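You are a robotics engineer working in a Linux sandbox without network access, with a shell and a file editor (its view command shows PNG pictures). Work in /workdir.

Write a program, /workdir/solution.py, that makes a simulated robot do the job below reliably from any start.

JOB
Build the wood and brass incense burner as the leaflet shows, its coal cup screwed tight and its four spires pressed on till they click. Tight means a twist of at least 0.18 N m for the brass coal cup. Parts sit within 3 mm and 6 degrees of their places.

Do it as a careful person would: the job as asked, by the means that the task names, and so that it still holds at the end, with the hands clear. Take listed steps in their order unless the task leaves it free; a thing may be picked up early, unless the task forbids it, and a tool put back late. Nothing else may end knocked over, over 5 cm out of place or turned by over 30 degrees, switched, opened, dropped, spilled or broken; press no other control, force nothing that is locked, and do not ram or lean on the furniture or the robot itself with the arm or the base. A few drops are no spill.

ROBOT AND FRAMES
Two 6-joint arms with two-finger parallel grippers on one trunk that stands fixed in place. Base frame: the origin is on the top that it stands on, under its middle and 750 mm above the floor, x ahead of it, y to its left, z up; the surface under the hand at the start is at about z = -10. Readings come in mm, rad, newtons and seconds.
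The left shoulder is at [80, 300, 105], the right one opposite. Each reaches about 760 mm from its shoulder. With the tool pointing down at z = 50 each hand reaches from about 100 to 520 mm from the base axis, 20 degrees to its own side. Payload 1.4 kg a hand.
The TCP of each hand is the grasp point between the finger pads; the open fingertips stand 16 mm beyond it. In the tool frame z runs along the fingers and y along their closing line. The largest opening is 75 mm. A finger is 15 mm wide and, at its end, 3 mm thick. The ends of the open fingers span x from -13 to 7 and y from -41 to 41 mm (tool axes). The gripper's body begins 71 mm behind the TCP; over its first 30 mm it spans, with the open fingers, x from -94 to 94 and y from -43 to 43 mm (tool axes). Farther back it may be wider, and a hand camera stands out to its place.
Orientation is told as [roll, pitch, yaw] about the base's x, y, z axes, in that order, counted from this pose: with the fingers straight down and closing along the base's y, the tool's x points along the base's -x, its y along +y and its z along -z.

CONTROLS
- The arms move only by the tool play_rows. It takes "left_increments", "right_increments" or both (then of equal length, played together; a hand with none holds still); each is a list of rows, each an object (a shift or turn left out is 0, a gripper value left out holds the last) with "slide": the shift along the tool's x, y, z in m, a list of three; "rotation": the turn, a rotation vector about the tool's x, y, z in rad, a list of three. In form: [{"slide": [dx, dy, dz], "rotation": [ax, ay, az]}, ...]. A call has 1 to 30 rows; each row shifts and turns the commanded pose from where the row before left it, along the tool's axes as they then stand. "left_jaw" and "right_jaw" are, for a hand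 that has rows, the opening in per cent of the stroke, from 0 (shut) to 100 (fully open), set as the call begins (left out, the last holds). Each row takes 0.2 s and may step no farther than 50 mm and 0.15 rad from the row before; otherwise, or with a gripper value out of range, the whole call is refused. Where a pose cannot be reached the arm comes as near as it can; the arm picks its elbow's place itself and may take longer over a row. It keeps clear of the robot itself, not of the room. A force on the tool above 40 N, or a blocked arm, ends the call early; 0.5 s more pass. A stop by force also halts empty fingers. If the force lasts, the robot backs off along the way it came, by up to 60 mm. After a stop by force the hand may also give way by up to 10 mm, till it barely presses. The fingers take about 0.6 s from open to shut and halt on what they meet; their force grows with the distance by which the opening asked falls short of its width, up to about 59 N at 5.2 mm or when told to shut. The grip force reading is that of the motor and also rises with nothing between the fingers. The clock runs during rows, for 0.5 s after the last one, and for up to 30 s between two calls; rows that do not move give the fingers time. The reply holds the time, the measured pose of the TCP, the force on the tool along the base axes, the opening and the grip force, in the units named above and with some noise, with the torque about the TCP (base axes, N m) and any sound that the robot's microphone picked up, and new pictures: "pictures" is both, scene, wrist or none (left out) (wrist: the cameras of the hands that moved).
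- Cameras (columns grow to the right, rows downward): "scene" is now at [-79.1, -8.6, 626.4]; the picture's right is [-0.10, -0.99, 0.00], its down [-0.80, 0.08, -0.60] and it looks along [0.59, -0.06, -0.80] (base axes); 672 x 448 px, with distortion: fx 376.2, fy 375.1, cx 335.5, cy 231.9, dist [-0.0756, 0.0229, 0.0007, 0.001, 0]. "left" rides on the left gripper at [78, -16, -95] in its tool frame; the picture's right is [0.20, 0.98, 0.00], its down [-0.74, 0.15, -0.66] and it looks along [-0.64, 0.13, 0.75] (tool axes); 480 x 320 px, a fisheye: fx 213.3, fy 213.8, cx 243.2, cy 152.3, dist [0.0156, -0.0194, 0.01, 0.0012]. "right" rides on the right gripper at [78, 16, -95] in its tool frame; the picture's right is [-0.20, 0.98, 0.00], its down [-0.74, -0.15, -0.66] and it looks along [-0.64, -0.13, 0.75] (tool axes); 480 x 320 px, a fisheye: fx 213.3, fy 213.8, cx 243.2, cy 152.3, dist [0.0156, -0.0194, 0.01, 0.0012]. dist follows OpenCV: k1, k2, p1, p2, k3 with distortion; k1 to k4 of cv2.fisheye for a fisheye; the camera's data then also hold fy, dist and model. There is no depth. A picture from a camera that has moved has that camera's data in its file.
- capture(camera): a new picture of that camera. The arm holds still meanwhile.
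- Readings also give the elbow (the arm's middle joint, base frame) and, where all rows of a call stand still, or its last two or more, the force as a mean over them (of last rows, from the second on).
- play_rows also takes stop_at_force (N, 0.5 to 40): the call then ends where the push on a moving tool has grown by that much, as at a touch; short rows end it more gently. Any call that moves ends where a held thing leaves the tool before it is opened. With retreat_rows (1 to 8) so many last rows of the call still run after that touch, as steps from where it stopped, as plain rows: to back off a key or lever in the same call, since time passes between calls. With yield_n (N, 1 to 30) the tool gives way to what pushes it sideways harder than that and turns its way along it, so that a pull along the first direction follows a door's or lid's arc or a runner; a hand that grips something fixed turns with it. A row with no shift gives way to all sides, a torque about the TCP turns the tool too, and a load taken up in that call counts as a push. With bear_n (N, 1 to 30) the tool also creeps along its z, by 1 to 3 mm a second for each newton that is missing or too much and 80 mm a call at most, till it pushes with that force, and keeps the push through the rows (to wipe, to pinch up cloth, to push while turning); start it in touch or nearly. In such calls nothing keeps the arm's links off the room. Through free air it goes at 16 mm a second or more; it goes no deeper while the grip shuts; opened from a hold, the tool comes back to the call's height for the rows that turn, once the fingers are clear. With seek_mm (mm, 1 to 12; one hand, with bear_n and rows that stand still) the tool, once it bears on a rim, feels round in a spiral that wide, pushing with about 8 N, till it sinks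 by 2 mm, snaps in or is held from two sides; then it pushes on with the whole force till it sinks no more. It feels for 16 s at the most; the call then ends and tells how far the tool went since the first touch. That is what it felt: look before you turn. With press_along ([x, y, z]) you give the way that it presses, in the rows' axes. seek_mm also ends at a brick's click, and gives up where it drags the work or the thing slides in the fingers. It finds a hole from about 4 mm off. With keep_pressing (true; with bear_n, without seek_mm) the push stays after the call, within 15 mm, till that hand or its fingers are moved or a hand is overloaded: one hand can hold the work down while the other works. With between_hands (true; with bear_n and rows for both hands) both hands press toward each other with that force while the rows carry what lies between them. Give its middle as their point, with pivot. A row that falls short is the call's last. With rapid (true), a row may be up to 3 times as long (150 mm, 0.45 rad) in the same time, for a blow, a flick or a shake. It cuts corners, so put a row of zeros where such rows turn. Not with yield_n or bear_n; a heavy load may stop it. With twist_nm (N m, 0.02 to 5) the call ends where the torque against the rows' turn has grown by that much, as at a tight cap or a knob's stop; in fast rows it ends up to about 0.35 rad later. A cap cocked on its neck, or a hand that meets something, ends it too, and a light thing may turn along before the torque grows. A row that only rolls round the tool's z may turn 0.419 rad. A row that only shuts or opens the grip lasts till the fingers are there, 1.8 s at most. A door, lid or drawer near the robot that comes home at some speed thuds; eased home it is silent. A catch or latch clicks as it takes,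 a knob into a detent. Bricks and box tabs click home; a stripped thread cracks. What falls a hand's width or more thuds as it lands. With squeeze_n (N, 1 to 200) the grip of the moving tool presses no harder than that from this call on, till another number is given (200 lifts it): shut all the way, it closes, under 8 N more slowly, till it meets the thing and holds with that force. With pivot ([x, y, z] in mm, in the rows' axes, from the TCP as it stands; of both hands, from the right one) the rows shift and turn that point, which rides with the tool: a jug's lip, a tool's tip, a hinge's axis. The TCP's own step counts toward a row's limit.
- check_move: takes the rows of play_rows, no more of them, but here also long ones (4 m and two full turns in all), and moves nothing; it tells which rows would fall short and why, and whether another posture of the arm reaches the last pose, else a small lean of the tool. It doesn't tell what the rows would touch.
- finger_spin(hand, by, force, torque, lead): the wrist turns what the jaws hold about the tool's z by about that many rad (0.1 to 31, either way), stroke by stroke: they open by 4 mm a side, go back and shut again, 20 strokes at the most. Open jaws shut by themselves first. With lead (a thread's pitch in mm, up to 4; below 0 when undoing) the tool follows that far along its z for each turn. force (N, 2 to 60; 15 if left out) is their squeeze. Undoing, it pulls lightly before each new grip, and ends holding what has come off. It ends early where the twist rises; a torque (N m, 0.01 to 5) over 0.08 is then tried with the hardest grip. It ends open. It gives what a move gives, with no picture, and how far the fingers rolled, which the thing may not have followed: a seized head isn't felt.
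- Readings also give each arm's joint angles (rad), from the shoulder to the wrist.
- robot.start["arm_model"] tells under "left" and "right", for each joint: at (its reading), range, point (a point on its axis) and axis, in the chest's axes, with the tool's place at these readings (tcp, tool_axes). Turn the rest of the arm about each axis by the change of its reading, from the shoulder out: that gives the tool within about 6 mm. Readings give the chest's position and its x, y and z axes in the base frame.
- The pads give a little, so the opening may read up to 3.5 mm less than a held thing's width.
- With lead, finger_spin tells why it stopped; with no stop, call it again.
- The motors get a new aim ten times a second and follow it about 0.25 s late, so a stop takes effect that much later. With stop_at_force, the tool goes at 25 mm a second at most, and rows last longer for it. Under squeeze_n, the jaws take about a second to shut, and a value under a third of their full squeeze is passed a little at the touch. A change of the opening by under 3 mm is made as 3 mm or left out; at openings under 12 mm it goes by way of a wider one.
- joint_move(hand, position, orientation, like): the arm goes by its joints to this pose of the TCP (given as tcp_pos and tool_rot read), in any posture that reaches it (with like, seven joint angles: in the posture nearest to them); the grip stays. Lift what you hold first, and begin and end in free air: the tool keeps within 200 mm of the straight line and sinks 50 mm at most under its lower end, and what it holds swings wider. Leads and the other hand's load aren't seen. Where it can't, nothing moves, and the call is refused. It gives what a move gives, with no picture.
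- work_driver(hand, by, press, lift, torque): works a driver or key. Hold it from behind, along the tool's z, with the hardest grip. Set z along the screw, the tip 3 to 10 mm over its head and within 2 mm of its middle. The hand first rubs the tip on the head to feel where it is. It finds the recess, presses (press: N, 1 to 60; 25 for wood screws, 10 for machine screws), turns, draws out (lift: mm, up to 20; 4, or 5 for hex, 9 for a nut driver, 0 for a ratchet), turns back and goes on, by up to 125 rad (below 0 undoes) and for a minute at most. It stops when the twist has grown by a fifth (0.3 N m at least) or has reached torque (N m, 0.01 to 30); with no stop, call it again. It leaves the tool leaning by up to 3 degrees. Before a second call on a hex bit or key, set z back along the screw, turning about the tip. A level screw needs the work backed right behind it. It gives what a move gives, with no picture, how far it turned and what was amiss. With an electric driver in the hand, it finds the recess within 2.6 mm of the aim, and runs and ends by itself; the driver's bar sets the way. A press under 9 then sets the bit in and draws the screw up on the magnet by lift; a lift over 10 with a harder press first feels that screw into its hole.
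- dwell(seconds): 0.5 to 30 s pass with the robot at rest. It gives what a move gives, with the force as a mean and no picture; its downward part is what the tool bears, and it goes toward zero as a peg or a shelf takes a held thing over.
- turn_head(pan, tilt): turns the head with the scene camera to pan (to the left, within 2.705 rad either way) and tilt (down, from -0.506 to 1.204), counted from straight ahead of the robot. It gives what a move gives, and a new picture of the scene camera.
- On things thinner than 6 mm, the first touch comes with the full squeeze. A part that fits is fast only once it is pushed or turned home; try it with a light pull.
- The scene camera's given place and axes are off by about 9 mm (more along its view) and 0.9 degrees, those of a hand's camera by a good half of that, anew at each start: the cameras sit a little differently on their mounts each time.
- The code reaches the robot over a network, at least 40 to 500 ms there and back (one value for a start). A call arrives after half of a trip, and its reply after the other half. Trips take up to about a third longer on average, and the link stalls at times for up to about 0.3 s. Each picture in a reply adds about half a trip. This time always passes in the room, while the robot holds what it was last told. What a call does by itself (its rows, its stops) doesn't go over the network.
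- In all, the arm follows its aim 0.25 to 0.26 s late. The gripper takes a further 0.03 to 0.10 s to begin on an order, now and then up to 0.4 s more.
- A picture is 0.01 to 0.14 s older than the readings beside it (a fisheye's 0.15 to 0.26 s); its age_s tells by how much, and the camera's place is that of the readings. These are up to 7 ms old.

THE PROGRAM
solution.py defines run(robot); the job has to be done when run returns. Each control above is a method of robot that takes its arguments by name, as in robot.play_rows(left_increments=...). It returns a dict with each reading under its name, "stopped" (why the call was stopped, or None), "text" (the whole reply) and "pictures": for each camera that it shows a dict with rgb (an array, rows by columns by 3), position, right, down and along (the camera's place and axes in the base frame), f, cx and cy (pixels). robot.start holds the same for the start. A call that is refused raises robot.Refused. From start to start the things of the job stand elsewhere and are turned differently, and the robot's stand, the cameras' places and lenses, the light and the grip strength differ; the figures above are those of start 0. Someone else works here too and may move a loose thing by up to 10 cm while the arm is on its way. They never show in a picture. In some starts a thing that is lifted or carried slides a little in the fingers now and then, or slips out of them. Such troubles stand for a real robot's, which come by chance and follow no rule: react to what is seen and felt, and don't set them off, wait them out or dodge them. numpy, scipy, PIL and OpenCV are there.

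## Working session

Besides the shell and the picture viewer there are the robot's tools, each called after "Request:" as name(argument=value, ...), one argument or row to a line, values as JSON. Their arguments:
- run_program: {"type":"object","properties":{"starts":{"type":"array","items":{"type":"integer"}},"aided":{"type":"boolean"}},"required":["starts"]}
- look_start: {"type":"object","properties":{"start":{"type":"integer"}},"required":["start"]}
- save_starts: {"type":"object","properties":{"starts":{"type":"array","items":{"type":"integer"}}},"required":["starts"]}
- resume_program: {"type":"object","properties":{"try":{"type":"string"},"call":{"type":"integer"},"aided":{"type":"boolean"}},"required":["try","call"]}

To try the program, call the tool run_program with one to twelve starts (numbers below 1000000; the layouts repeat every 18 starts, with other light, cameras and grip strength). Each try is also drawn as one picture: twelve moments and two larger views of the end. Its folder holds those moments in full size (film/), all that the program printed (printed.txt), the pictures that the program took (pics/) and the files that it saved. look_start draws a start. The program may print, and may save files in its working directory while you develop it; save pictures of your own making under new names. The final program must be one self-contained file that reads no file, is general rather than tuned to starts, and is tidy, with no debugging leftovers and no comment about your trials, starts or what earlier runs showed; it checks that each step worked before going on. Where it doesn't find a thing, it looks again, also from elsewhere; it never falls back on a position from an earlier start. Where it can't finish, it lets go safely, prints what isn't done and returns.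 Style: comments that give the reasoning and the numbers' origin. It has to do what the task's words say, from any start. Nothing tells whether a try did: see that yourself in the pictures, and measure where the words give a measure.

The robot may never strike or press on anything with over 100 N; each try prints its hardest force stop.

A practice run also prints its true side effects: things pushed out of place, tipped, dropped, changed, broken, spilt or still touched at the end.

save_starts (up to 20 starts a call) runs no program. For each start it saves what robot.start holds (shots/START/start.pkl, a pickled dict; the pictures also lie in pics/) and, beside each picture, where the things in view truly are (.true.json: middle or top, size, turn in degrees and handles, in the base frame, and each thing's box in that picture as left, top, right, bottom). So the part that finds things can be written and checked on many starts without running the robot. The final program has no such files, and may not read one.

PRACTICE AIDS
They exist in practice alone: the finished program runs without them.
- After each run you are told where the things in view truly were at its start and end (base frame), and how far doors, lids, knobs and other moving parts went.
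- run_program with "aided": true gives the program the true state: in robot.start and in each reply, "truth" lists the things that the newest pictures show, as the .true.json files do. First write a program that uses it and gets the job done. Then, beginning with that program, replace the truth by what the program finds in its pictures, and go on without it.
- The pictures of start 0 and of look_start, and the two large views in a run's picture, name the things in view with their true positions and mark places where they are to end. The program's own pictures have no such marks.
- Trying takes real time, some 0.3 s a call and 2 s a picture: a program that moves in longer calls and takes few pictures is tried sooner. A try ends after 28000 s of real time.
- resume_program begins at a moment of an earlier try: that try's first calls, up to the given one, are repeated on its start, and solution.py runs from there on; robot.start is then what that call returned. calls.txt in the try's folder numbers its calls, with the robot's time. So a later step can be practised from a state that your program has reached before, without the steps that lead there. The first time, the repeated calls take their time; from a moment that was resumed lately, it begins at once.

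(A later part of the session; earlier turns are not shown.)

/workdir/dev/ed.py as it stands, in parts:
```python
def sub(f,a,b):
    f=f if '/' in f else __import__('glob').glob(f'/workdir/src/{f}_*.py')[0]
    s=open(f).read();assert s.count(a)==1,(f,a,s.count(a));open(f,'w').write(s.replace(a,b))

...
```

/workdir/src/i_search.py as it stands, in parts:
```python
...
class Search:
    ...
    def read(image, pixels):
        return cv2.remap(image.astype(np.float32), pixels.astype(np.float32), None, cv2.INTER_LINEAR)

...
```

```bash
cd /workdir && cat src/l_job.py; cat dev/wrap.py
```

```text
# --------------------------------------------------------------------------------------
# The job.
# --------------------------------------------------------------------------------------

# Where a part is tried in turn, in mm along and across the camera's view, if it does not go
# in. The fits forgive 1.5 mm or more, and distance is what a picture tells least well.
PECKS = [(0, 0), (0, 0), (2, 0), (-2, 0), (0, 2), (0, -2), (4, 0), (-4, 0)]


class Job(Survey):

    def take(self, way):
        """Close a hand on a thing in the way that was planned, looking as it comes nearer."""
        hand, thing = way.hand, way.thing
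        if norm(way.end[:3, 3] - thing.pose[:3, 3]) > 1:
            thing.reverse()
        hold = inverse(thing.pose) @ way.tool
        self.travel(hand, hand.posture(backed(way.tool, 50)), 75)
        for distance in (20, 0, None):
            if thing not in self.look(hand, self.around(thing.middle, 110)):
                self.miss(thing)
            if np.isinf(takings(self, hand, thing, (thing.pose @ hold)[None], 0)[0]):
                raise Mishap(f'the {thing.kind.name} needs another grip')
            if distance is not None:
                hand.nudge(backed(thing.pose @ hold, distance), opening=wide(thing.kind), still=1)
        hand.reach(thing.pose @ hold, within=1.2)
        self.grasp(hand, thing)

    def miss(self, thing):
        """A close look has not shown a thing. From afar, cup and dome may have been mixed up."""
        if thing.kind is CUP and thing.parent is self.table:
            self.all(DOME)[0].lose()
        thing.lose()
        raise Mishap(f'the {thing.kind.name} is not where it was')

    def grasp(self, hand, thing):
        kind = thing.kind
        hand.move(opening=0, still=7, squeeze_n=200)
        if not hand.holds(kind):
            raise Mishap(f'the fingers closed to {hand.opening} mm on the {kind.name}')
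        thing.attach(hand.tool)
        hand.held = thing
        # Closing pushes a thing a little; later it may slide or swivel between the pads.
        pads = inverse(thing.local) @ pose(8 * UP)
        thing.loosen(restated(variances([0.4, 2, 0.4], [2, 0.8, 2]), pads))
        thing.slack = restated(variances([4, 0.4, 4], [1.5, 10, 1.5]), pads)
        if kind is not HEAD:  # the pads bring a round thing's axis midway between them
            self.belief.tie(hand.tool, thing, lambda held: np.array(
                [apply(held, UP * kind.hold)[1] / 0.3, held[1, 2] / (0.7 * DEG)]))

    def lift(self, hand, goal):
        """Raise the held thing straight up, till it is off any peg of its goal."""
        places = (goal.base.sees(hand.held) - goal.seats)[:, :3, 3]
        rise = max([goal.travel + 12 - z for *aside, z in places if norm(aside) < 12], default=30)
        for left in np.arange(rise, 0, -30):
            hand.nudge(shifted(hand.tool.pose, min(left, 30) * UP), step=5, still=1)
        self.check_hold(hand)

    def check_hold(self, hand, others=()):
        """Look at the held thing, and at others with it. Returns those seen."""
        thing = hand.held
        if not hand.holds(thing.kind):
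            raise Mishap(f'the {thing.kind.name} has slipped')
        thing.loosen(thing.slack / 400)
        return self.look(hand, [*others, thing])

    def place(self, hand, goal):
        """Carry the held thing to its best seat and let it down into it. Returns that seat."""
        thing, base = hand.held, goal.base
        costs = puttings(self, hand, thing, inverse(thing.local), goal, 0)
        if np.isinf(costs.min()):
            raise Mishap(f'the {thing.kind.name} cannot reach its place as it is held')
        seat = goal.seats[costs.argmin()]
        others = [other for other in self.around((base.pose @ seat)[:3, 3], 90) if other is not thing]

        def tool(aim, height):
            return base.pose @ shifted(aim, height * UP) @ inverse(thing.local)

        def height():
            return (base.sees(thing) - seat)[2, 3]

        self.travel(hand, hand.posture(tool(seat, goal.travel + 15)))
        # The scene camera adds the distances that the hand's camera cannot tell well.
        seen = self.check_hold(hand, others) + self.look(None, others + [thing])
        foot, = self.all(FOOT)
        if base is not self.table and not any(other.rides_on(foot) for other in seen):
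            self.miss(foot)
        hand.reach(tool(seat, goal.travel + 8), thing.local[:3, 3], 1.5)
        self.check_hold(hand, others)
        # A thing is in once it is nearer to its seat than to the lowest rim that could stop it.
        rim, rims = goal.travel, [goal.travel] + [TENON] * (thing.kind is HEAD)
        sunk = (min(rim, TENON) + THREAD * (thing.kind is CUP)) / 2 + 0.5
        for along, across in PECKS:
            if rim < goal.travel:  # the head is on the rod, and only its turn can be wrong
                aim = spun(seat, (along + across / 2) * 1.5 * DEG)
            else:
                view = seat[:3, 3] - base.sees(hand.camera)[:3, 3]
                aim = shifted(seat, turn(Z, bearing(view)) @ [along, across, 0])
            hand.reach(tool(aim, rim + 3), thing.local[:3, 3])
            self.lower(hand, goal, aim)
            if height() > sunk - 2:
                self.check_hold(hand, others)
            if height() < sunk or base is self.table:
                return seat
            # That it stands on a rim tells its height, and so its distance from the camera.
            rim = min(rims, key=lambda level: abs(level - height()))
            if abs(rim - height()) < 5:
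                self.belief.tie(base, thing, lambda held: ((held - seat)[2:3, 3] - rim) / 0.6)
            hand.exert(shifted(hand.tool.pose, 3 * UP), thing.local[:3, 3], 0)
        raise Mishap(f'the {thing.kind.name} does not go into its place')

    def lower(self, hand, goal, aim):
        """Let the held thing down till it bears with 3 N, too little to move or tip anything."""
        thing = hand.held
        for _ in range(40):
            *aside, height = (goal.base.sees(thing) - aim)[:3, 3]
            if -hand.push()[Z] > 3 or height < -6:
                break
            guided = height < goal.travel - 3  # once it is in, its hole knows best where it belongs
            step = np.clip(height - 4 - TENON * (thing.kind is HEAD), 3, 15) if guided else 2.5
            place = [*np.multiply(aside, 0.6 * guided), height - step]
            hand.nudge(goal.base.pose @ shifted(aim, place) @ inverse(thing.local), step / 3 + 0.3)

    def release(self, hand, parent):
        """Ease off, open the fingers and draw back. Tells whether the thing is then seen."""
        thing = hand.held
        hand.exert(hand.tool.pose, thing.local[:3, 3], 0.5)
        if thing.parent is hand.tool:
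            thing.attach(parent)
            thing.loosen(variances(1, 1.5))
            thing.slack = variances(4, 6) + thing.level(10, 8) * (parent is self.table)
        hand.held = None
        hand.move(opening=wide(thing.kind), still=3)
        hand.nudge(backed(hand.tool.pose, 45), still=1)
        near = self.around(thing.middle, 90)
        return thing in self.look(hand, near) or thing in self.look(None, near)

    def screw(self, hand, head, seat):
        """Turn the held cup down its thread, stroke by stroke, till it is tight."""
        cup = hand.held
        point, hold = cup.local[:3, 3], inverse(cup.local)
        frame = head.pose @ spun(seat, bearing((inverse(seat) @ head.sees(cup))[:3, 0]))
        angle, firm = 0, 0
        height = np.clip((head.sees(cup) - seat)[2, 3], 0, THREAD)

        def tool(angles):
            return spun(frame, angles) @ pose(max(height, 0) * UP) @ hold

        # A stroke goes as far as the arm can well go round the cup, half a turn at most.
        angles = np.arange(-18, 19) * 10 * DEG
        costs = awkwardness(self, hand, [tool(angles), shifted(tool(angles), 8 * UP)], cup, 0)
        runs = ndimage.label((costs < max(2.5, costs[18] + 1)) | (angles == 0))[0]
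        low, high = angles[runs == runs[18]][[0, -1]]
        high = min(high, low + np.pi)
        for _ in range(int((THREAD / PITCH + 3) * 2 * np.pi / max(high - low, 0.5))):
            hand.move(opening=0, still=5, squeeze_n=30)
            while angle > low + 5 * DEG:
                step = min((6 if firm else 22) * DEG, angle - low)
                angle, height = angle - step, height - PITCH * step / (2 * np.pi)
                # Each newton of push keeps the foot from spinning against 23 N mm.
                hand.exert(tool(angle), point, 20 if firm else 8)
                # Friction alone reads up to 120 N mm, so 330 leaves well over the 180 asked.
                firm = firm + 1 if hand.load[5] > 150 else 0
                if firm > 1 and hand.load[5] > 330 or firm > 9:
                    hand.exert(tool(angle + 12 * DEG), point, 8)  # let the wound-up arm relax
                    return
            hand.exert(tool(angle), point, 0)
            hand.move(opening=75, still=1)
            back = np.linspace(angle, high, int((high - angle) / 0.13) + 2)
            hand.move(hand.chain(hand.posture(tool(back)))[-1])
            angle = high
            hand.reach(tool(angle), point, 1.5)
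        raise Mishap('the coal cup does not come tight')

    def press(self, hand, head, seat):
        """Press the held spire down its pin, harder and harder, till it clicks."""
        spire = hand.held
        frame = head.pose @ spun(seat, bearing((inverse(seat) @ head.sees(spire))[:3, 0]))
        for force in range(4, 35, 3):  # push fits take up to about 25 N
            hand.exert(frame @ inverse(spire.local), spire.local[:3, 3], force)
            if self.clicked():
                hand.exert(frame @ inverse(spire.local), spire.local[:3, 3], 2)
                return
        raise Mishap('the spire does not click')

    def clicked(self):
        return 'snap' in self.heard or 'click' in self.heard

    def fasten(self, hand, head, seat):
        """Screw or press on the held thing. It is let go whatever happens, for a pull on it
        might lift the whole burner."""
        thing, (foot,) = hand.held, self.all(FOOT)
        try:
            (self.screw if thing.kind is CUP else self.press)(hand, head, seat)
            thing.fitted = True
        finally:
            thing.fitted |= thing.kind is SPIRE and self.clicked()
            if thing.fitted or thing.kind is CUP:
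                self.seat(thing, head, seat)
            foot.loosen(foot.level(2, 2.5) if thing.kind is CUP else foot.level(0.5, 0.5))
            self.release(hand, head)

    def pin_for(self, spire, head, pins):
        """Where a spire that stands loosely on a pin is to be pressed on. Upright, it can reach
        any pin, so it leaves its own to the lying ones if they could hardly reach another."""
        pins = sorted(pins, key=lambda pin: norm((head.sees(spire) - pin)[:3, 3]))
        lying = [other for other in self.all(SPIRE) if other.parent is self.table]
        spire.parent = None  # it is out of the way by then
        gains = [min([8] + [direct_way(self, other, other.pose, Goal(SPIRE, head, [pin])).cost
                            for other in lying]) for pin in pins]
        spire.parent = head
        costs = [direct_way(self, spire, spire.pose, Goal(SPIRE, head, [pin])).cost for pin in pins]
        return pins[np.argmax(gains - 0.3 * np.array(costs) + 1.5 * np.eye(len(pins))[0])]

    def advance(self, kind):
        """Make the next move with the parts of one kind: into a seat, or else to a better spot."""
        (base,), seats = self.all(SEATS[kind][0]), SEATS[kind][1]
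        left = [thing for thing in self.all(kind) if not thing.fitted]
        hand = next((hand for hand in self.hands if hand.held), None)
        left = [hand.held] if hand else [thing for thing in left if thing.parent is base][:1] or left
        seats = self.vacant(left[0], base, seats)
        if kind is PILLAR:  # the far sockets first, while nothing stands before them
            seats = [max(seats, key=lambda seat: norm((base.pose @ seat)[:2, 3]))]
        elif kind is SPIRE and left[0].parent is base:
            seats = [self.pin_for(left[0], base, seats)]
        goal = Goal(kind, base, seats)
        if not hand:
            self.heard = ''
            if kind in (CUP, SPIRE) and self.sits(left[0], base, seats[0], THREAD + 2):
                way = direct_way(self, left[0], left[0].pose, goal)
                if not way.hand:
                    raise Mishap(f'no hand can reach the {kind.name}')
                self.take(way)
                return self.fasten(way.hand, base, seats[0])
            way = plan(self, left, goal)
            self.take(way)
            hand = way.hand
            self.lift(hand, goal)
            goal = way.goal
        elif self.setbacks % 2 == 0:  # this grip has failed twice, so it is changed
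            goal = self.refuge(hand) or goal
        thing, seat = hand.held, self.place(hand, goal)
        upright = lean(hand.tool.pose) > 135 * DEG  # a level wrist is too soft to press with
        if goal.base is base and (kind is CUP or kind is SPIRE and (upright or self.clicked())):
            return self.fasten(hand, base, seat)
        if not self.release(hand, goal.base):
            self.miss(thing)
        if goal.base is base and kind is not SPIRE:
            if not self.sits(thing, base, seat, 2):
                raise Mishap(f'the {kind.name} does not sit right')
            thing.fitted, thing.slack = True, variances(0.5, 1)

    def sits(self, thing, base, seat, height):
        """Whether a thing is in a seat, with some margin to the 3 mm and 6 degrees allowed."""
        off = inverse(seat) @ base.sees(thing)
        return (thing.parent is base and norm(off[:2, 3]) < 2.5 and off[2, 3] < height
                and lean(off) < 4.5 * DEG)

    def refuge(self, hand):
        """A goal on the table that the held thing can reach, if there is one."""
        thing = hand.held
        spots = list(free_spots(self, thing))
        if spots:
            goal = Goal(thing.kind, self.table, spots)
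            if np.isfinite(puttings(self, hand, thing, inverse(thing.local), goal).min()):
                return goal
        return None

    def disengage(self):
        """After a mishap, get the hands free of whatever they are at."""
        for hand in self.hands:
            thing = hand.held
            if thing and hand.holds(thing.kind):
                kind, seats = SEATS[thing.kind]
                self.lift(hand, Goal(thing.kind, self.all(kind)[0], seats))
            elif not hand.parked():
                if thing:
                    thing.lose()
                hand.held = None
                hand.play(opening=hand.opening + 18, still=5)  # what has fallen comes to rest
                if self.clearance(hand, hand.linkage.angles, hand.opening) < 15:
                    hand.nudge(backed(hand.tool.pose, 40), still=1)

    def build(self):
        self.take_stock()
        for kind in SEATS:
            parts = self.all(kind)
            for _ in range(8 + 5 * len(parts)):  # moves, with room for detours and setbacks
                done = sum(thing.fitted for thing in parts)
                try:
                    for thing in self.stock:  # the later parts too, so as not to run into them
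                        if thing.kind in SEATS or thing.kind is FOOT:
                            self.find(thing)
                    self.advance(kind)
                except Mishap as mishap:
                    print(f'Taking it up anew: {mishap}.')
                    self.setbacks += 1
                    with contextlib.suppress(Mishap):
                        self.disengage()
                if sum(thing.fitted for thing in parts) > done:
                    self.setbacks = 0
                if all(thing.fitted for thing in parts):
                    break
            else:
                raise Failure(f'the {kind.name} cannot be fitted')

    def withdraw(self):
        """Set down what is still held, and take the hands away."""
        for hand in self.hands:
            with contextlib.suppress(Mishap):
                goal = hand.held and self.refuge(hand)
                if goal:
                    self.place(hand, goal)
                    self.release(hand, self.table)
            with contextlib.suppress(Mishap):
                self.park(hand)


def run(robot):
    job = Job(robot)
    try:
        job.build()
        print('The incense burner is built.')
    except Failure as failure:
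        left = [thing.kind.name for kind in SEATS for thing in job.all(kind) if not thing.fitted]
        print(f'Giving up: {failure}. Not fitted: {", ".join(left)}.')
    job.withdraw()
# ---------------- development wrapper
import pickle,traceback,os,sys,time
np.set_printoptions(precision=1,suppress=True,linewidth=250)
NAMES={'incense burner foot':(FOOT,75.3),'turned pillar':(PILLAR,43),'red middle spindle':(SPINDLE,32),'incense burner head':(HEAD,28.2),'pierced brass dome':(DOME,25),'brass coal cup':(CUP,27),'brass corner spire':(SPIRE,16.5),'pillar holder':(HOLDER,10),'leaflet':(LEAFLET,132.5),'tin of brass polish':(TIN,14)}
def truepose(t): return pose(t['centre'],turn(Z,t['yaw']*DEG)@turn(Y,t['tilt']*DEG))@pose([0,0,-NAMES[t['name']][1]])
class D: n=0;t=0;pic=None;np_=0;job=None;im=None;line='';depth=0;rec=[]
def flush():
    if D.im is not None:
        os.makedirs('ov',exist_ok=True);im=np.ascontiguousarray(D.im[::-1,::-1]) if D.fish else D.im
        cv2.imwrite(f'ov_{D.np_:03d}.jpg',im,[1,88]);D.im=None
    if D.line: print(D.line,file=open('log.txt','a'));D.line=''
def say(*a):
    flush();print(f'{D.n} {D.t:.0f}s',*[' '.join(str(round(x,2) if isinstance(x,float) else x).split()) for x in a],file=open('log.txt','a'))
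class Spy:
    def __init__(s,robot): s.r=robot;s.start=robot.start;s.Refused=robot.Refused;D.rec.append(('start',{},robot.start))
    def __getattr__(s,name):
        def f(**kw):
            r=getattr(s.r,name)(**kw);D.n+=1;D.t=r.get('time_s',D.t);D.rec.append((name,kw,r))
            odd={k:r[k] for k in r if r[k] is not None and('reach' in k or 'sound' in k or k=='stopped' or k not in s.start and 'mean' not in k and 'allow' not in k and k not in('taken','truth','stops so far'))}
            if odd: say('  !!',odd)
            for cam,p in r.get('pictures',{}).items():
                flush();D.np_+=1;D.fish=cam!='scene';D.line=f'{D.n} {D.t:.0f}s   pic{D.np_} {cam[0]}:'
                D.im=cv2.resize((255*(p['rgb'][...,::-1]/255.)**.7).astype(np.uint8),None,fx=2,fy=2,interpolation=cv2.INTER_CUBIC)
            return r
        return f
def hook(cls,name,before=None,after=None):
    if not hasattr(cls,name): return
    old=getattr(cls,name)
    def new(*a,**k):
        c=before(*a,**k) if before else None
        r=old(*a,**k)
        if after: after(c,r,*a,**k)
        return r
    setattr(cls,name,new)
def nm(t): return t.kind.name.split()[-1][:5]+(str(D.job.all(t.kind).index(t)) if t.kind in(PILLAR,SPIRE) else '')
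def a_see(c,r,w,view,cam,th,*a,**k):
    F=cam.sees(th);o=Outline(view,[(th.kind.shape,F)]+w.scene(cam,[th]));q=o.quality(F) if o.plain.sum() else 0
    D.fits[-1].update(result=r,end=F);m=th.kind.body.middle;d=apply(F,m)-apply(c[0],m);al=d@unit(apply(F,m))
    if r is not None: D.line+=f" {nm(th)}{'+' if r else '?' if r is None else '-'}{q*100:.0f}"+(f"({np.sqrt(max(0,d@d-al*al)):.1f},{al:.1f})" if r else '')
    if D.im is not None:
        for p in o.project(F)[0]:
            x,y=np.round(p*2+.5).astype(int);D.im[y,x]=(0,255,0) if r else (255,0,255)
D.fits=[]
def b_see(w,view,cam,th,*a,**k):
    sh={id(k.shape):i for i,k in enumerate(KINDS)};sh.update({id(fingers(h.opening)):float(h.opening) for h in w.hands})
    D.fits.append(dict(pic=D.np_,n=D.n,kind=KINDS.index(th.kind),held=any(h.held is th for h in w.hands),start=cam.sees(th),spread=w.belief.spread(cam,th),slack=w.belief.slopes(cam,th)@w.belief.slack(w.belief.chain(cam,th)-view.confirmed)@w.belief.slopes(cam,th).T,table=th.parent is w.table,fitted=th.fitted,
        scene=[(sh.get(id(s)) if id(s) in sh else (s.bodies[0].middles,s.bodies[0].radii),f) for s,f in w.scene(cam,[th])]))
    D.loos=False;return cam.sees(th),
hook(World,'see',b_see,a_see)
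hook(Frame,'loosen',lambda *a:setattr(D,'loos',True))
def stat(h,seat=None):
    p=h.push();s=f'push {p[:3]} tz {p[5]:.0f} {h.load[5]:.0f} F {-h.load[:3]} w {h.opening}'
    if seat is not None and h.held: m=motion(seat,h.held.pose);s=f'off {m[:3]} {m[3:]/DEG} '+s
    return s
D.seat=None
hook(Hand,'nudge',None,lambda c,r,h,*a,**k:D.seat is not None and say('    n',stat(h,D.seat)))
hook(Hand,'exert',None,lambda c,r,h,*a,**k:D.seat is not None and say('    x',a[2:],stat(h,D.seat)))
hook(Hand,'reach',lambda *a,**k:D.n,lambda c,r,h,tool,point=(0,0,8),*a,**k:say('   reach',D.n-c,apply(tool,point)-apply(h.tool.pose,point),'push',h.push()[:3]))
def sd(w,a,b): return np.sqrt(w.belief.spread(a,b).diagonal())/np.r_[1,1,1,DEG,DEG,DEG]
def b_lower(w,h,goal,seat,*a,**k): D.seat=goal.base.pose@seat;say('  lower',stat(h,D.seat),'sd',sd(w,goal.base,h.held))
hook(Job,'lower',b_lower,lambda c,r,w,h,*a,**k:say('  lowered',r,stat(h,D.seat)))
hook(Job,'release',lambda *a,**k:setattr(D,'seat',None))
hook(Job,'screw',lambda *a:setattr(D,'seat',None))
hook(Hand,'exert',None,lambda c,r,h,t,p,f:h.held and h.held.kind is CUP and print(f'{f}:{h.load[5]:.0f},{-h.push()[5]:.0f}',end=' ' if f else '\n',file=open('screw.txt','a')))
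hook(Job,'press',lambda w,h,b,s:setattr(D,'seat',b.pose@s))
hook(Job,'grasp',None,lambda c,r,w,h,t,*a,**k:say('  grasp',h.name,nm(t),'tilt',180-lean(t.local)/DEG,stat(h)))
hook(Job,'sits',None,lambda c,r,w,t,b,s,*a,**k:t.parent is b and say('  sits',nm(t),r,(inverse(s)@b.sees(t))[:3,3],float(lean(b.sees(t))/DEG)))
hook(Job,'advance',lambda w,k:(say('ADVANCE',k.name),save(w)))
hook(Job,'disengage',lambda w:(setattr(D,'seat',None),say('DISENGAGE'),save(w,'dis')))
hook(Job,'place',lambda w,h,g:say('  place',h.name,nm(h.held),'table' if g.base is w.table else ''))
hook(Search,'adopt',None,lambda c,r,s,t,f:say('  adopt',nm(t),t.middle,int(lean(t.pose)/DEG),r))
hook(Survey,'hover',lambda w,p,t:say('  hover',p))
_plan=plan
def plan(w,t,g):
    t0=time.time();r=_plan(w,t,g);say('  plan',nm(r.thing),r.hand and r.hand.name,float(r.cost),None if r.goal in(g,None) else r.goal.seats[0,:3,3],time.time()-t0);return r
_mi=Mishap.__init__
def _m(s,*a): _mi(s,*a);say('MISHAP',*a)
Mishap.__init__=_m
KINDS=[k for k,_ in NAMES.values()]
def save(w,at=None):
    fr=w.belief.frames;ix=lambda f:None if f is None else fr.index(f)
    S=dict(at=at,cov=w.belief.cov,frames=[(ix(f.parent),KINDS.index(f.kind) if isinstance(f,Thing) else None,{k:v for k,v in vars(f).items() if k not in('belief','parent','kind','arm')}) for f in fr],
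      setbacks=w.setbacks,hands=[(h.command,h.adrift,ix(h.held)) for h in w.hands],n=D.n)
    pickle.dump(S,open(f'ck_{D.n}.pkl','wb'))
def load(w,path):
    S=pickle.load(open(path,'rb'));fr=w.belief.frames
    for f,(p,k,v) in zip(fr,S['frames']): f.parent=None if p is None else fr[p];vars(f).update(v)
    w.belief.cov=S['cov'];w.setbacks=S['setbacks'];D.n=S['n']
    for h,(c,l,t) in zip(w.hands,S['hands']): h.command,h.adrift,h.held=c,l,None if t is None else fr[t]
    return S['at']
def run(robot):
    now=robot.start;CK='/workdir/runs/CK';t0=time.process_time()
    if now['time_s']>0: robot.start=pickle.load(open(os.path.dirname(CK)+'/start.pkl','rb'))
    pickle.dump(robot.start,open('start.pkl','wb'))
    w=D.job=Job(Spy(robot));w.reply=now
    try:
        for h in w.hands: h.hear(now)
        if now['time_s']>0:
            w.take_stock=lambda:None
            if load(w,CK)=='dis':
                with contextlib.suppress(Mishap): w.disengage()
        try: w.build();print('BUILT')
        except Failure as e: print('FAILURE',e);say('FAILURE',e)
        w.withdraw()
    except Exception as e:
        say(traceback.format_exc());print(traceback.format_exc()[-500:])
    say('END cpu',time.process_time()-t0);pickle.dump(D.rec,open('rec.pkl','wb'));pickle.dump(D.fits,open('fits.pkl','wb'))
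    for h in w.hands: say(h.name,h.linkage.errors/DEG,motion(pose(h.base),h.linkage.parent.local)[:3],h.tool.local[:3,3])
```

```bash
cd /workdir && cat dev/sm.sh dev/lg.sh dev/mk.sh dev/rs.sh dev/ov.py dev/ed.py; ls runs | tail; ls runs/026_start22 | head -30
```

```text
#!/bin/bash
# summary of runs: sm.sh 026
cd /workdir
for d in runs/$1*; do echo "== $d"; python3 - $d <<'PY'
import sys,re
o=[]
for l in open(sys.argv[1]+'/log.txt'):
    w=l.split()+["",""]
    if w[2]=='plan': o.append(f'|{w[0]} {w[3][:3]}{w[3][5:]} {w[4][0]}{w[5][:3]}'+('' if w[6]=='None' else 'T'))
    elif w[2]=='grasp': o.append(f't{float(w[6]):.0f}')
    elif w[2]=='lowered': o.append(f'h{float(w[3]):.1f}')
    elif w[2] in('MISHAP','FAILURE'): o.append(f'\n  **{w[0]} '+' '.join(w[3:])[:110]+'**')
    elif w[2]=='!!': o.append('!'+re.sub(r"[{}']|heard': ",'',' '.join(w[3:]))[:25])
    elif w[2]=='hover': o.append('hover')
    elif w[2]=='END': o.append(l.strip())
print(*o)
PY
done
#!/bin/bash
# short log: lg.sh run from to
cd /workdir; awk -v a=${2:-0} -v b=${3:-99999} '$1>=a && $1<=b' runs/$1*/log.txt | grep -v -E "${4:-^[0-9]+ [0-9]+s (n|x|reach|left|right) }" | cut -c1-${5:-190}
#!/bin/bash
cd /workdir; cat src/*.py dev/wrap.py $1 > solution.py; python3 -m py_compile solution.py
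#!/bin/bash
# rs.sh run call: build solution.py for resuming
cd /workdir; d=$(basename runs/$1*); cat src/*.py dev/wrap.py $3 | sed "s#runs/CK#runs/$d/ck_$2.pkl#" > solution.py; python3 -m py_compile solution.py; ls runs/$d/ck_$2.pkl
import sys,glob,cv2;sys.path.insert(0,'dev');from show import grid
d=glob.glob(f'runs/{sys.argv[1]}*')[0];ns=[int(x) for x in sys.argv[2].split(',')]
box=list(map(int,sys.argv[3].split(','))) if len(sys.argv)>3 and sys.argv[3]!='-' else [0,0,1344,896];sc=float(sys.argv[4]) if len(sys.argv)>4 else 1
ims=[]
for n in ns:
    im=cv2.imread(f'{d}/ov_{n:03d}.jpg')[box[1]:box[3],box[0]:box[2]];im=cv2.resize(im,None,fx=sc,fy=sc,interpolation=cv2.INTER_AREA if sc<1 else cv2.INTER_CUBIC);cv2.putText(im,str(n),(4,14),0,.5,(0,255,0),1);ims.append(im)
grid(ims,int(sys.argv[5]) if len(sys.argv)>5 else len(ims))
def sub(f,a,b):
    f=f if '/' in f else __import__('glob').glob(f'/workdir/src/{f}_*.py')[0]
    s=open(f).read();assert s.count(a)==1,(f,a,s.count(a));open(f,'w').write(s.replace(a,b))

def cut(f,a,b,new):
    import glob;s=open(glob.glob(f'src/{f}_*')[0]).read();i=s.index(a);j=s.index(b,i) if b else len(s);sub(f,s[i:j],new)
021_start4
022_start4
023_start4
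024_start18
025_start23
025_start24
025_start25
025_start27
025_start28
026_start22
calls.txt
ck_141.pkl
ck_178.pkl
ck_207.pkl
ck_245.pkl
ck_287.pkl
ck_43.pkl
ck_449.pkl
ck_494.pkl
ck_514.pkl
ck_551.pkl
ck_589.pkl
ck_620.pkl
ck_641.pkl
ck_679.pkl
ck_728.pkl
ck_749.pkl
ck_85.pkl
film
film.png
fits.pkl
log.txt
ov
ov_001.jpg
ov_002.jpg
ov_003.jpg
ov_004.jpg
ov_005.jpg
ov_006.jpg
ov_007.jpg
```

```bash
cd /workdir && python3 - <<'E'
exec(open('dev/ed.py').read())
sub('dev/sm.sh',"o.append(f'h{float(w[3]):.1f}')","o.append('h'+re.findall(r'-?[\\d.]+',l.split('off')[1])[2])")
E
dev/sm.sh 026; dev/lg.sh 026 0 290 | head -120
```

```text
== runs/026_start22
|43 spi l0.3 t40 h-0.6 |85 pil0 l0.4 t32 h10.7 h0.2 |141 pil1 r0.2 t32 h0. |178 pil2 r0.1 t32 h-0.2 |207 pil3 l0.0 t32 h-0.2 |245 hea r0.4 t32 h0.9 |287 cup r1.0 t28 h4. |449 spi2 l1.2 t90 h1.1 t32 !snap   |514 spi1 l1.4 t90 h0.9 |551 spi1 r2.0 t32 h0.9 !snap   |589 spi0 r2.1 t77 h1.1 t32 !snap   |641 spi3 r5.2T t90 h-0.9 |679 spi3 l1.3 t90 h0.5 t32 !snap   |749 dom r0.0 t35 h-3.1 787 1292s END cpu 110.04
7 16s   pic1 s:
8 16s   pic2 s: leafl+88(2.5,-22.9)
8 16s adopt leafl [603.6 200.9 85.4] 0 0.86
9 18s   pic3 s:
10 18s   pic4 s: holde+83(1.7,1.6)
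10 18s adopt holde [344.7 138.3 7. ] 0 0.85
10 18s adopt foot [ 284.1 -118. 23.1] 0 0.87
10 18s adopt polis [ 639.4 -482.3 10.4] 0 0.48
10 18s adopt spind [356.3 287. 28.2] 0 0.96
10 18s adopt cup [505.1 -93.8 23.2] 0 0
10 18s adopt dome [ 506.6 -199.7 21.4] 0 0.64
10 18s adopt cup [511. -92.2 19.4] 70 0
10 18s adopt cup [526.8 -99.3 19.4] 71 0
10 18s adopt cup [543.5 -98.1 19.4] 70 0.54
10 18s adopt spire0 [158.2 38. 3.5] 90 0.87
10 18s adopt spire1 [318.7 237.5 3.5] 90 0.7
10 18s adopt spire2 [308.7 314.1 3.4] 89 0.73
10 18s adopt spire3 [328.7 -8.5 3.5] 89 0.47
11 29s   pic5 s:
12 29s   pic6 s:
13 32s   pic7 s:
14 32s   pic8 s:
15 35s   pic9 s:
16 35s   pic10 s: foot+84(1.0,2.8) holde+97(0.1,0.3) pilla0+95(0.6,0.0) pilla1+95(0.2,-0.2) pilla2+91(0.4,-0.1) pilla3+95(0.7,0.1) cup+55(0.2,-0.1) dome+68(0.1,0.2) spind+96(0.1,-0.0) spire0
17 38s   pic11 s:
18 38s   pic12 s: foot+86(0.0,1.6) holde+97(0.1,0.1) pilla0+93(0.1,-0.1) pilla1+94(0.0,0.0) pilla2+95(0.1,-0.0) pilla3+96(0.1,0.1) cup+49(0.2,0.0) dome+65(0.1,0.0) spind+95(0.0,0.1) spire0+7
19 42s   pic13 s:
20 42s   pic14 s: foot+91(1.0,1.3) holde+98(0.1,-0.0) pilla0+96(0.2,0.1) pilla1+94(0.1,-0.0) pilla2+93(0.1,0.1) pilla3+95(0.1,0.2) cup+53(0.1,-0.1) dome+86(0.0,0.1) spind+96(0.1,0.1) spire0+
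21 46s   pic15 s:
22 46s   pic16 s: foot+85(0.0,0.7) holde+98(0.2,0.0) pilla0+96(0.1,0.0) pilla1+95(0.1,0.1) pilla2+97(0.1,-0.1) pilla3+97(0.0,0.0) cup+52(0.1,0.1) dome+71(0.1,0.1) spind+100(0.1,0.0) spire0+8
25 57s   pic17 s:
26 57s   pic18 s: foot+92(0.0,0.6) holde+99(0.0,0.0) pilla0+97(0.0,0.0) pilla1+92(0.0,-0.0) pilla2+95(0.0,0.0) pilla3+96(0.0,0.1) cup+56(0.1,-0.1) dome+100(0.1,-0.0) spind+96(0.0,0.0) spire0
30 69s   pic19 s:
31 69s   pic20 s: foot+93(0.0,0.5) holde+100(0.0,0.0) pilla0+95(0.0,-0.0) pilla1+91(0.0,-0.0) pilla2+93(0.0,0.0) pilla3+97(0.0,0.1) cup+56(0.1,-0.1) dome+100(0.0,0.0) spind+95(0.0,0.0) spire
36 86s   pic21 s:
37 86s   pic22 s: foot+87(0.0,0.4) holde+97(0.0,0.1) pilla0+95(0.0,-0.1) pilla1+95(0.0,-0.0) pilla2+94(0.0,-0.0) pilla3+94(0.0,0.1) cup+55(3.8,3.6) dome+70(0.0,0.0) spind+100(0.0,0.0) spire0
41 99s   pic23 s:
42 99s   pic24 s: foot+86(0.0,0.3) holde+98(0.0,0.1) pilla0+97(0.0,-0.0) pilla1+97(0.0,-0.0) pilla2+97(0.0,-0.0) pilla3+93(0.0,0.0) cup-49 dome+63(0.0,0.0) spind+100(0.0,0.0) spire0+87(0.0,0
42 99s adopt head [ 246.8 -399.4 20.3] 0 0.77
42 99s adopt cup [ 520.4 -104.7 23.4] 0 0.73
43 104s   pic25 s:
43 104s ADVANCE spindle
43 104s plan spind left 0.32 None 0.07
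48 116s   pic26 l: holde+92(4.4,1.8) pilla0+93(1.6,3.9) pilla1+93(0.3,0.1) spind+93(0.2,0.3)
50 119s   pic27 l: holde+93(0.7,0.3) pilla0+95(0.3,0.7) pilla1+82(0.1,-0.1) spind+99(0.2,0.0) spire1+92(0.3,0.2) spire2+47(0.2,-0.1)
52 121s   pic28 l: holde+91(0.4,0.1) pilla0+94(0.1,0.3) pilla1+76(0.1,-0.1) spind+92(0.2,-0.2) spire1+67(0.2,0.1) spire2+62(0.2,-0.1)
53 124s grasp left spind tilt 40.08 push [-0.4 0.1 0.3] tz -52 -30 F [-0. 0.2 -0.3] w 23.4
55 127s   pic29 l: spind+94(0.2,0.2)
55 127s place left spind 
58 135s   pic30 l: foot+100(6.8,1.3) spind+91(0.1,0.0)
59 135s   pic31 s: foot+84(0.0,0.1) spind+99(5.1,7.1)
62 138s   pic32 l: foot+100(1.0,-0.3) spind+93(0.0,-0.0)
67 143s lower off [ 0.5 -0. 99.9] [ 0. -0.1 0. ] push [-0.1 0.3 0.3] tz 3 -40 F [-0.5 0.4 0.7] w 23.4 sd [0.9 1.1 1.3 0.4 0.4 8. ]
81 161s lowered None off [ 0. 0.9 -0.6] [ 0.2 -0.4 -0. ] push [ 0.6 -1.6 -3.1] tz -13 0 F [ 0.9 -0.8 -5.9] w 23.4
85 165s   pic33 l: foot+88(1.0,-0.2) spind+93(0.3,-0.1)
85 165s sits spind True [0.4 0.7 0. ] 0.22
85 165s ADVANCE pillar
85 165s plan pilla0 left 0.46 None 0.39
88 171s   pic34 l: holde+79(1.6,-0.0) pilla0+92(0.1,-0.1) pilla1+76(0.1,-0.2) pilla2+98(0.1,-0.1) pilla3+99(0.4,-0.6)
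90 173s   pic35 l: holde+74(0.4,0.1) pilla0+82(0.1,-0.1) pilla1+87(0.1,-0.2) pilla2+99(0.1,0.1) pilla3+100(0.0,0.0)
92 175s   pic36 l: holde+73(0.4,-0.0) pilla0+79(0.1,-0.2) pilla1+86(0.0,-0.1) pilla2+93(0.1,0.0) pilla3+97(0.0,0.1) spire1+95(0.2,0.1)
93 179s grasp left pilla0 tilt 32.39 push [ 0.3 0. -1.2] tz -47 10 F [-0.9 0.5 -0.2] w 16.8
95 181s   pic37 l: pilla0+81(0.3,0.0)
95 181s place left pilla0 
99 191s   pic38 l: foot+86(0.6,-0.6) spind+84(0.3,-0.7) pilla0+88(0.1,0.0)
100 191s   pic39 s: foot+84(0.0,0.1) spind+56(0.1,0.0)
102 193s   pic40 l: foot+88(0.3,0.1) spind+78(0.0,-0.3) pilla0+92(0.0,-0.0)
110 202s lower off [ 0.6 0.3 16.4] [-0.2 -0.2 0.1] push [ 0.1 -0.2 -0.8] tz 19 10 F [ 0.9 -1.1 1.1] w 16.8 sd [1.5 1.5 1.4 0.4 0.6 2.3]
117 211s lowered None off [ 1. -1.1 10.7] [-0.3 -0.3 -0. ] push [ 0.2 -0.2 -3.1] tz 58 -30 F [-0. 0.9 -4.6] w 16.8
118 211s   pic41 l: foot+79(1.2,0.7) spind+81(0.1,-0.3) pilla0+89(0.1,0.0)
127 220s lower off [-0.2 -0.2 16.9] [-0.1 -0.1 -0. ] push [ 0.1 0. -0.3] tz 2 10 F [ 3.9 -6.9 2.3] w 16.8 sd [1.4 1.3 1.2 0.3 0.6 2.3]
137 234s lowered None off [ 0.6 -0.2 0.2] [-0.1 -0.1 0.1] push [ 0.6 -0.8 -3.3] tz -23 30 F [-0. 0.8 -3.5] w 16.8
141 238s   pic42 l: foot+95(0.3,-0.3) pilla0+82(0.3,-0.2) spind+84(0.0,-0.3)
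141 238s sits pilla0 True [-0.3 -0.4 0. ] 0.09
141 238s ADVANCE pillar
141 238s plan pilla1 right 0.2 None 0.25
148 258s   pic43 r: holde+95(16.7,6.2) pilla1+91(0.4,0.3) pilla2+67(0.2,-0.3) pilla3+96(0.1,-0.2) spire1+68(0.3,0.1)
150 261s   pic44 r: holde+96(1.3,0.0) pilla1+90(0.1,0.0) pilla2+74(0.1,-0.3) pilla3+99(0.0,-0.1) spire1+61(0.2,0.1)
152 263s   pic45 r: holde+97(0.6,0.2) pilla1+87(0.0,-0.1) pilla2+73(0.1,-0.1) pilla3+97(0.0,-0.0) spire1+56(0.2,0.1)
155 268s grasp right pilla1 tilt 32.03 push [-0.1 -0.1 -0.1] tz -1 0 F [-0.6 -1.5 -0.1] w 16.8
157 270s   pic46 r: pilla1+91(0.8,0.3)
157 270s place right pilla1 
161 279s   pic47 r: foot+78(3.5,-0.3) pilla0+91(0.2,-1.0) spind+79(0.2,-0.4) spire3-19 pilla1+95(0.0,0.2)
162 279s   pic48 s: foot+86(0.0,0.1) spind+73(0.0,-0.0) spire3+66(0.0,0.0) pilla1+93(0.0,0.0)
165 282s   pic49 r: foot+69(0.2,0.1) pilla0+90(0.1,-0.4) spind+81(0.1,-0.2) spire3-28 pilla1+95(0.1,0.1)
167 285s lower off [-0.3 -0.2 13.4] [ 0.1 -0.1 -0.1] push [ 0.1 0.1 -0.1] tz 34 10 F [1.9 2.5 1.8] w 16.8 sd [0.7 0.9 0.7 0.5 0.3 2.3]
174 294s lowered None off [ 0.2 -0.3 0. ] [ 0.1 -0. -0.2] push [ 1.2 0.9 -3.2] tz 44 10 F [-0.2 -0.4 -2.1] w 16.8
178 298s   pic50 r: foot+87(0.6,0.2) pilla0+93(0.0,-0.1) pilla1+94(0.7,0.2) spind+83(0.1,-0.2)
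178 298s sits pilla1 True [0.1 0.3 0.2] 0.13
178 298s ADVANCE pillar
178 298s plan pilla2 right 0.11 None 0.16
181 303s   pic51 r: holde+99(0.6,0.6) pilla2+90(0.1,0.1) pilla3+93(0.0,0.0)
183 305s   pic52 r: holde+97(0.8,0.6) pilla2+86(0.1,-0.1) pilla3+92(0.0,0.0)
185 307s   pic53 r: holde+97(1.0,0.5) pilla2+93(0.1,0.0) pilla3+94(0.0,-0.0)
187 311s grasp right pilla2 tilt 32.07 push [ 0.3 0.3 -1.2] tz 16 -40 F [ 0.4 -0.7 -1.1] w 16.8
189 313s   pic54 r: pilla2+83(0.5,0.0)
189 313s place right pilla2 
192 321s   pic55 r: foot+93(1.6,-0.3) pilla0+88(0.3,0.0) spind+87(0.0,0.0) pilla2+76(0.1,-0.0)
193 321s   pic56 s: foot+86(0.0,0.1) pilla0+88(0.1,-0.1) pilla1+92(0.1,-0.1) spind+81(0.0,0.0) pilla2+80(0.4,0.2)
195 324s   pic57 r: foot+91(0.4,0.1) pilla0+85(0.1,-0.0) spind+94(0.0,0.0) pilla2+80(0.0,-0.0)
196 325s lower off [-0.4 0.1 14.2] [-0.2 0.2 -0.1] push [ 0. 0.3 -0.3] tz 28 0 F [-0.2 -0.8 0.1] w 16.8 sd [0.7 0.6 0.5 0.4 0.5 2.3]
203 334s lowered None off [-0.3 -0. -0.2] [ 0.1 -0.2 -0.1] push [ 1.6 1.1 -4.3] tz -7 -20 F [ 0.1 -0.9 -4.6] w 16.8
207 339s   pic58 r: foot+93(1.2,0.0) pilla0+99(0.1,-0.1) pilla1+97(0.1,-0.0) pilla2+84(0.7,-0.4) spind+95(0.0,0.0)
207 339s sits pilla2 True [-0.5 0.3 0.7] 0.24
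207 339s ADVANCE pillar
207 339s plan pilla3 left 0.07 None 0.07
212 354s   pic59 l: holde+88(1.5,-0.3) pilla3+94(0.2,-0.2)
214 356s   pic60 l: holde+94(0.5,0.0) pilla3+97(0.0,-0.0)
216 358s   pic61 l: holde+96(0.5,-0.1) pilla3+92(0.2,0.0)
217 360s grasp left pilla3 tilt 32.07 push [ 0.3 -0.2 -1. ] tz -19 30 F [ 0.2 0.3 -0.2] w 16.8
219 363s   pic62 l: pilla3+97(0.3,-0.1)
219 363s place left pilla3 
222 371s   pic63 l: foot+96(0.7,1.0) pilla1+95(0.2,-0.0) pilla2+97(0.7,0.2) spind+84(0.0,0.0) pilla3+76(0.1,-0.2)
223 371s   pic64 s: foot+83(0.0,0.1) pilla2+80(0.1,0.0)
226 374s   pic65 l: foot+95(0.2,0.3) pilla1+93(0.1,-0.1) pilla2+96(0.0,0.1) spind+88(0.1,0.0) pilla3+73(0.1,-0.1)
231 379s lower off [ 0.2 -0.1 13.7] [-0.1 0.1 0.1] push [-0.3 0.5 1.3] tz 24 -20 F [-0.3 -0. 0.8] w 16.8 sd [1. 1. 0.9 0.3 0.5 2.3]
241 392s lowered None off [ 0.4 -1. -0.2] [-0.2 -0.4 0. ] push [ 0.7 -1. -3.1] tz -50 10 F [ 0.3 -0.9 -2.9] w 16.8
245 397s   pic66 l: foot+93(1.3,-0.0) pilla0+98(0.1,-0.1) pilla1+94(0.1,-0.0) pilla2+99(0.1,-0.1) pilla3+76(0.5,-0.4) spind+88(0.1,0.1)
245 397s sits pilla3 True [0.2 0. 0.7] 0.23
245 397s ADVANCE head
```

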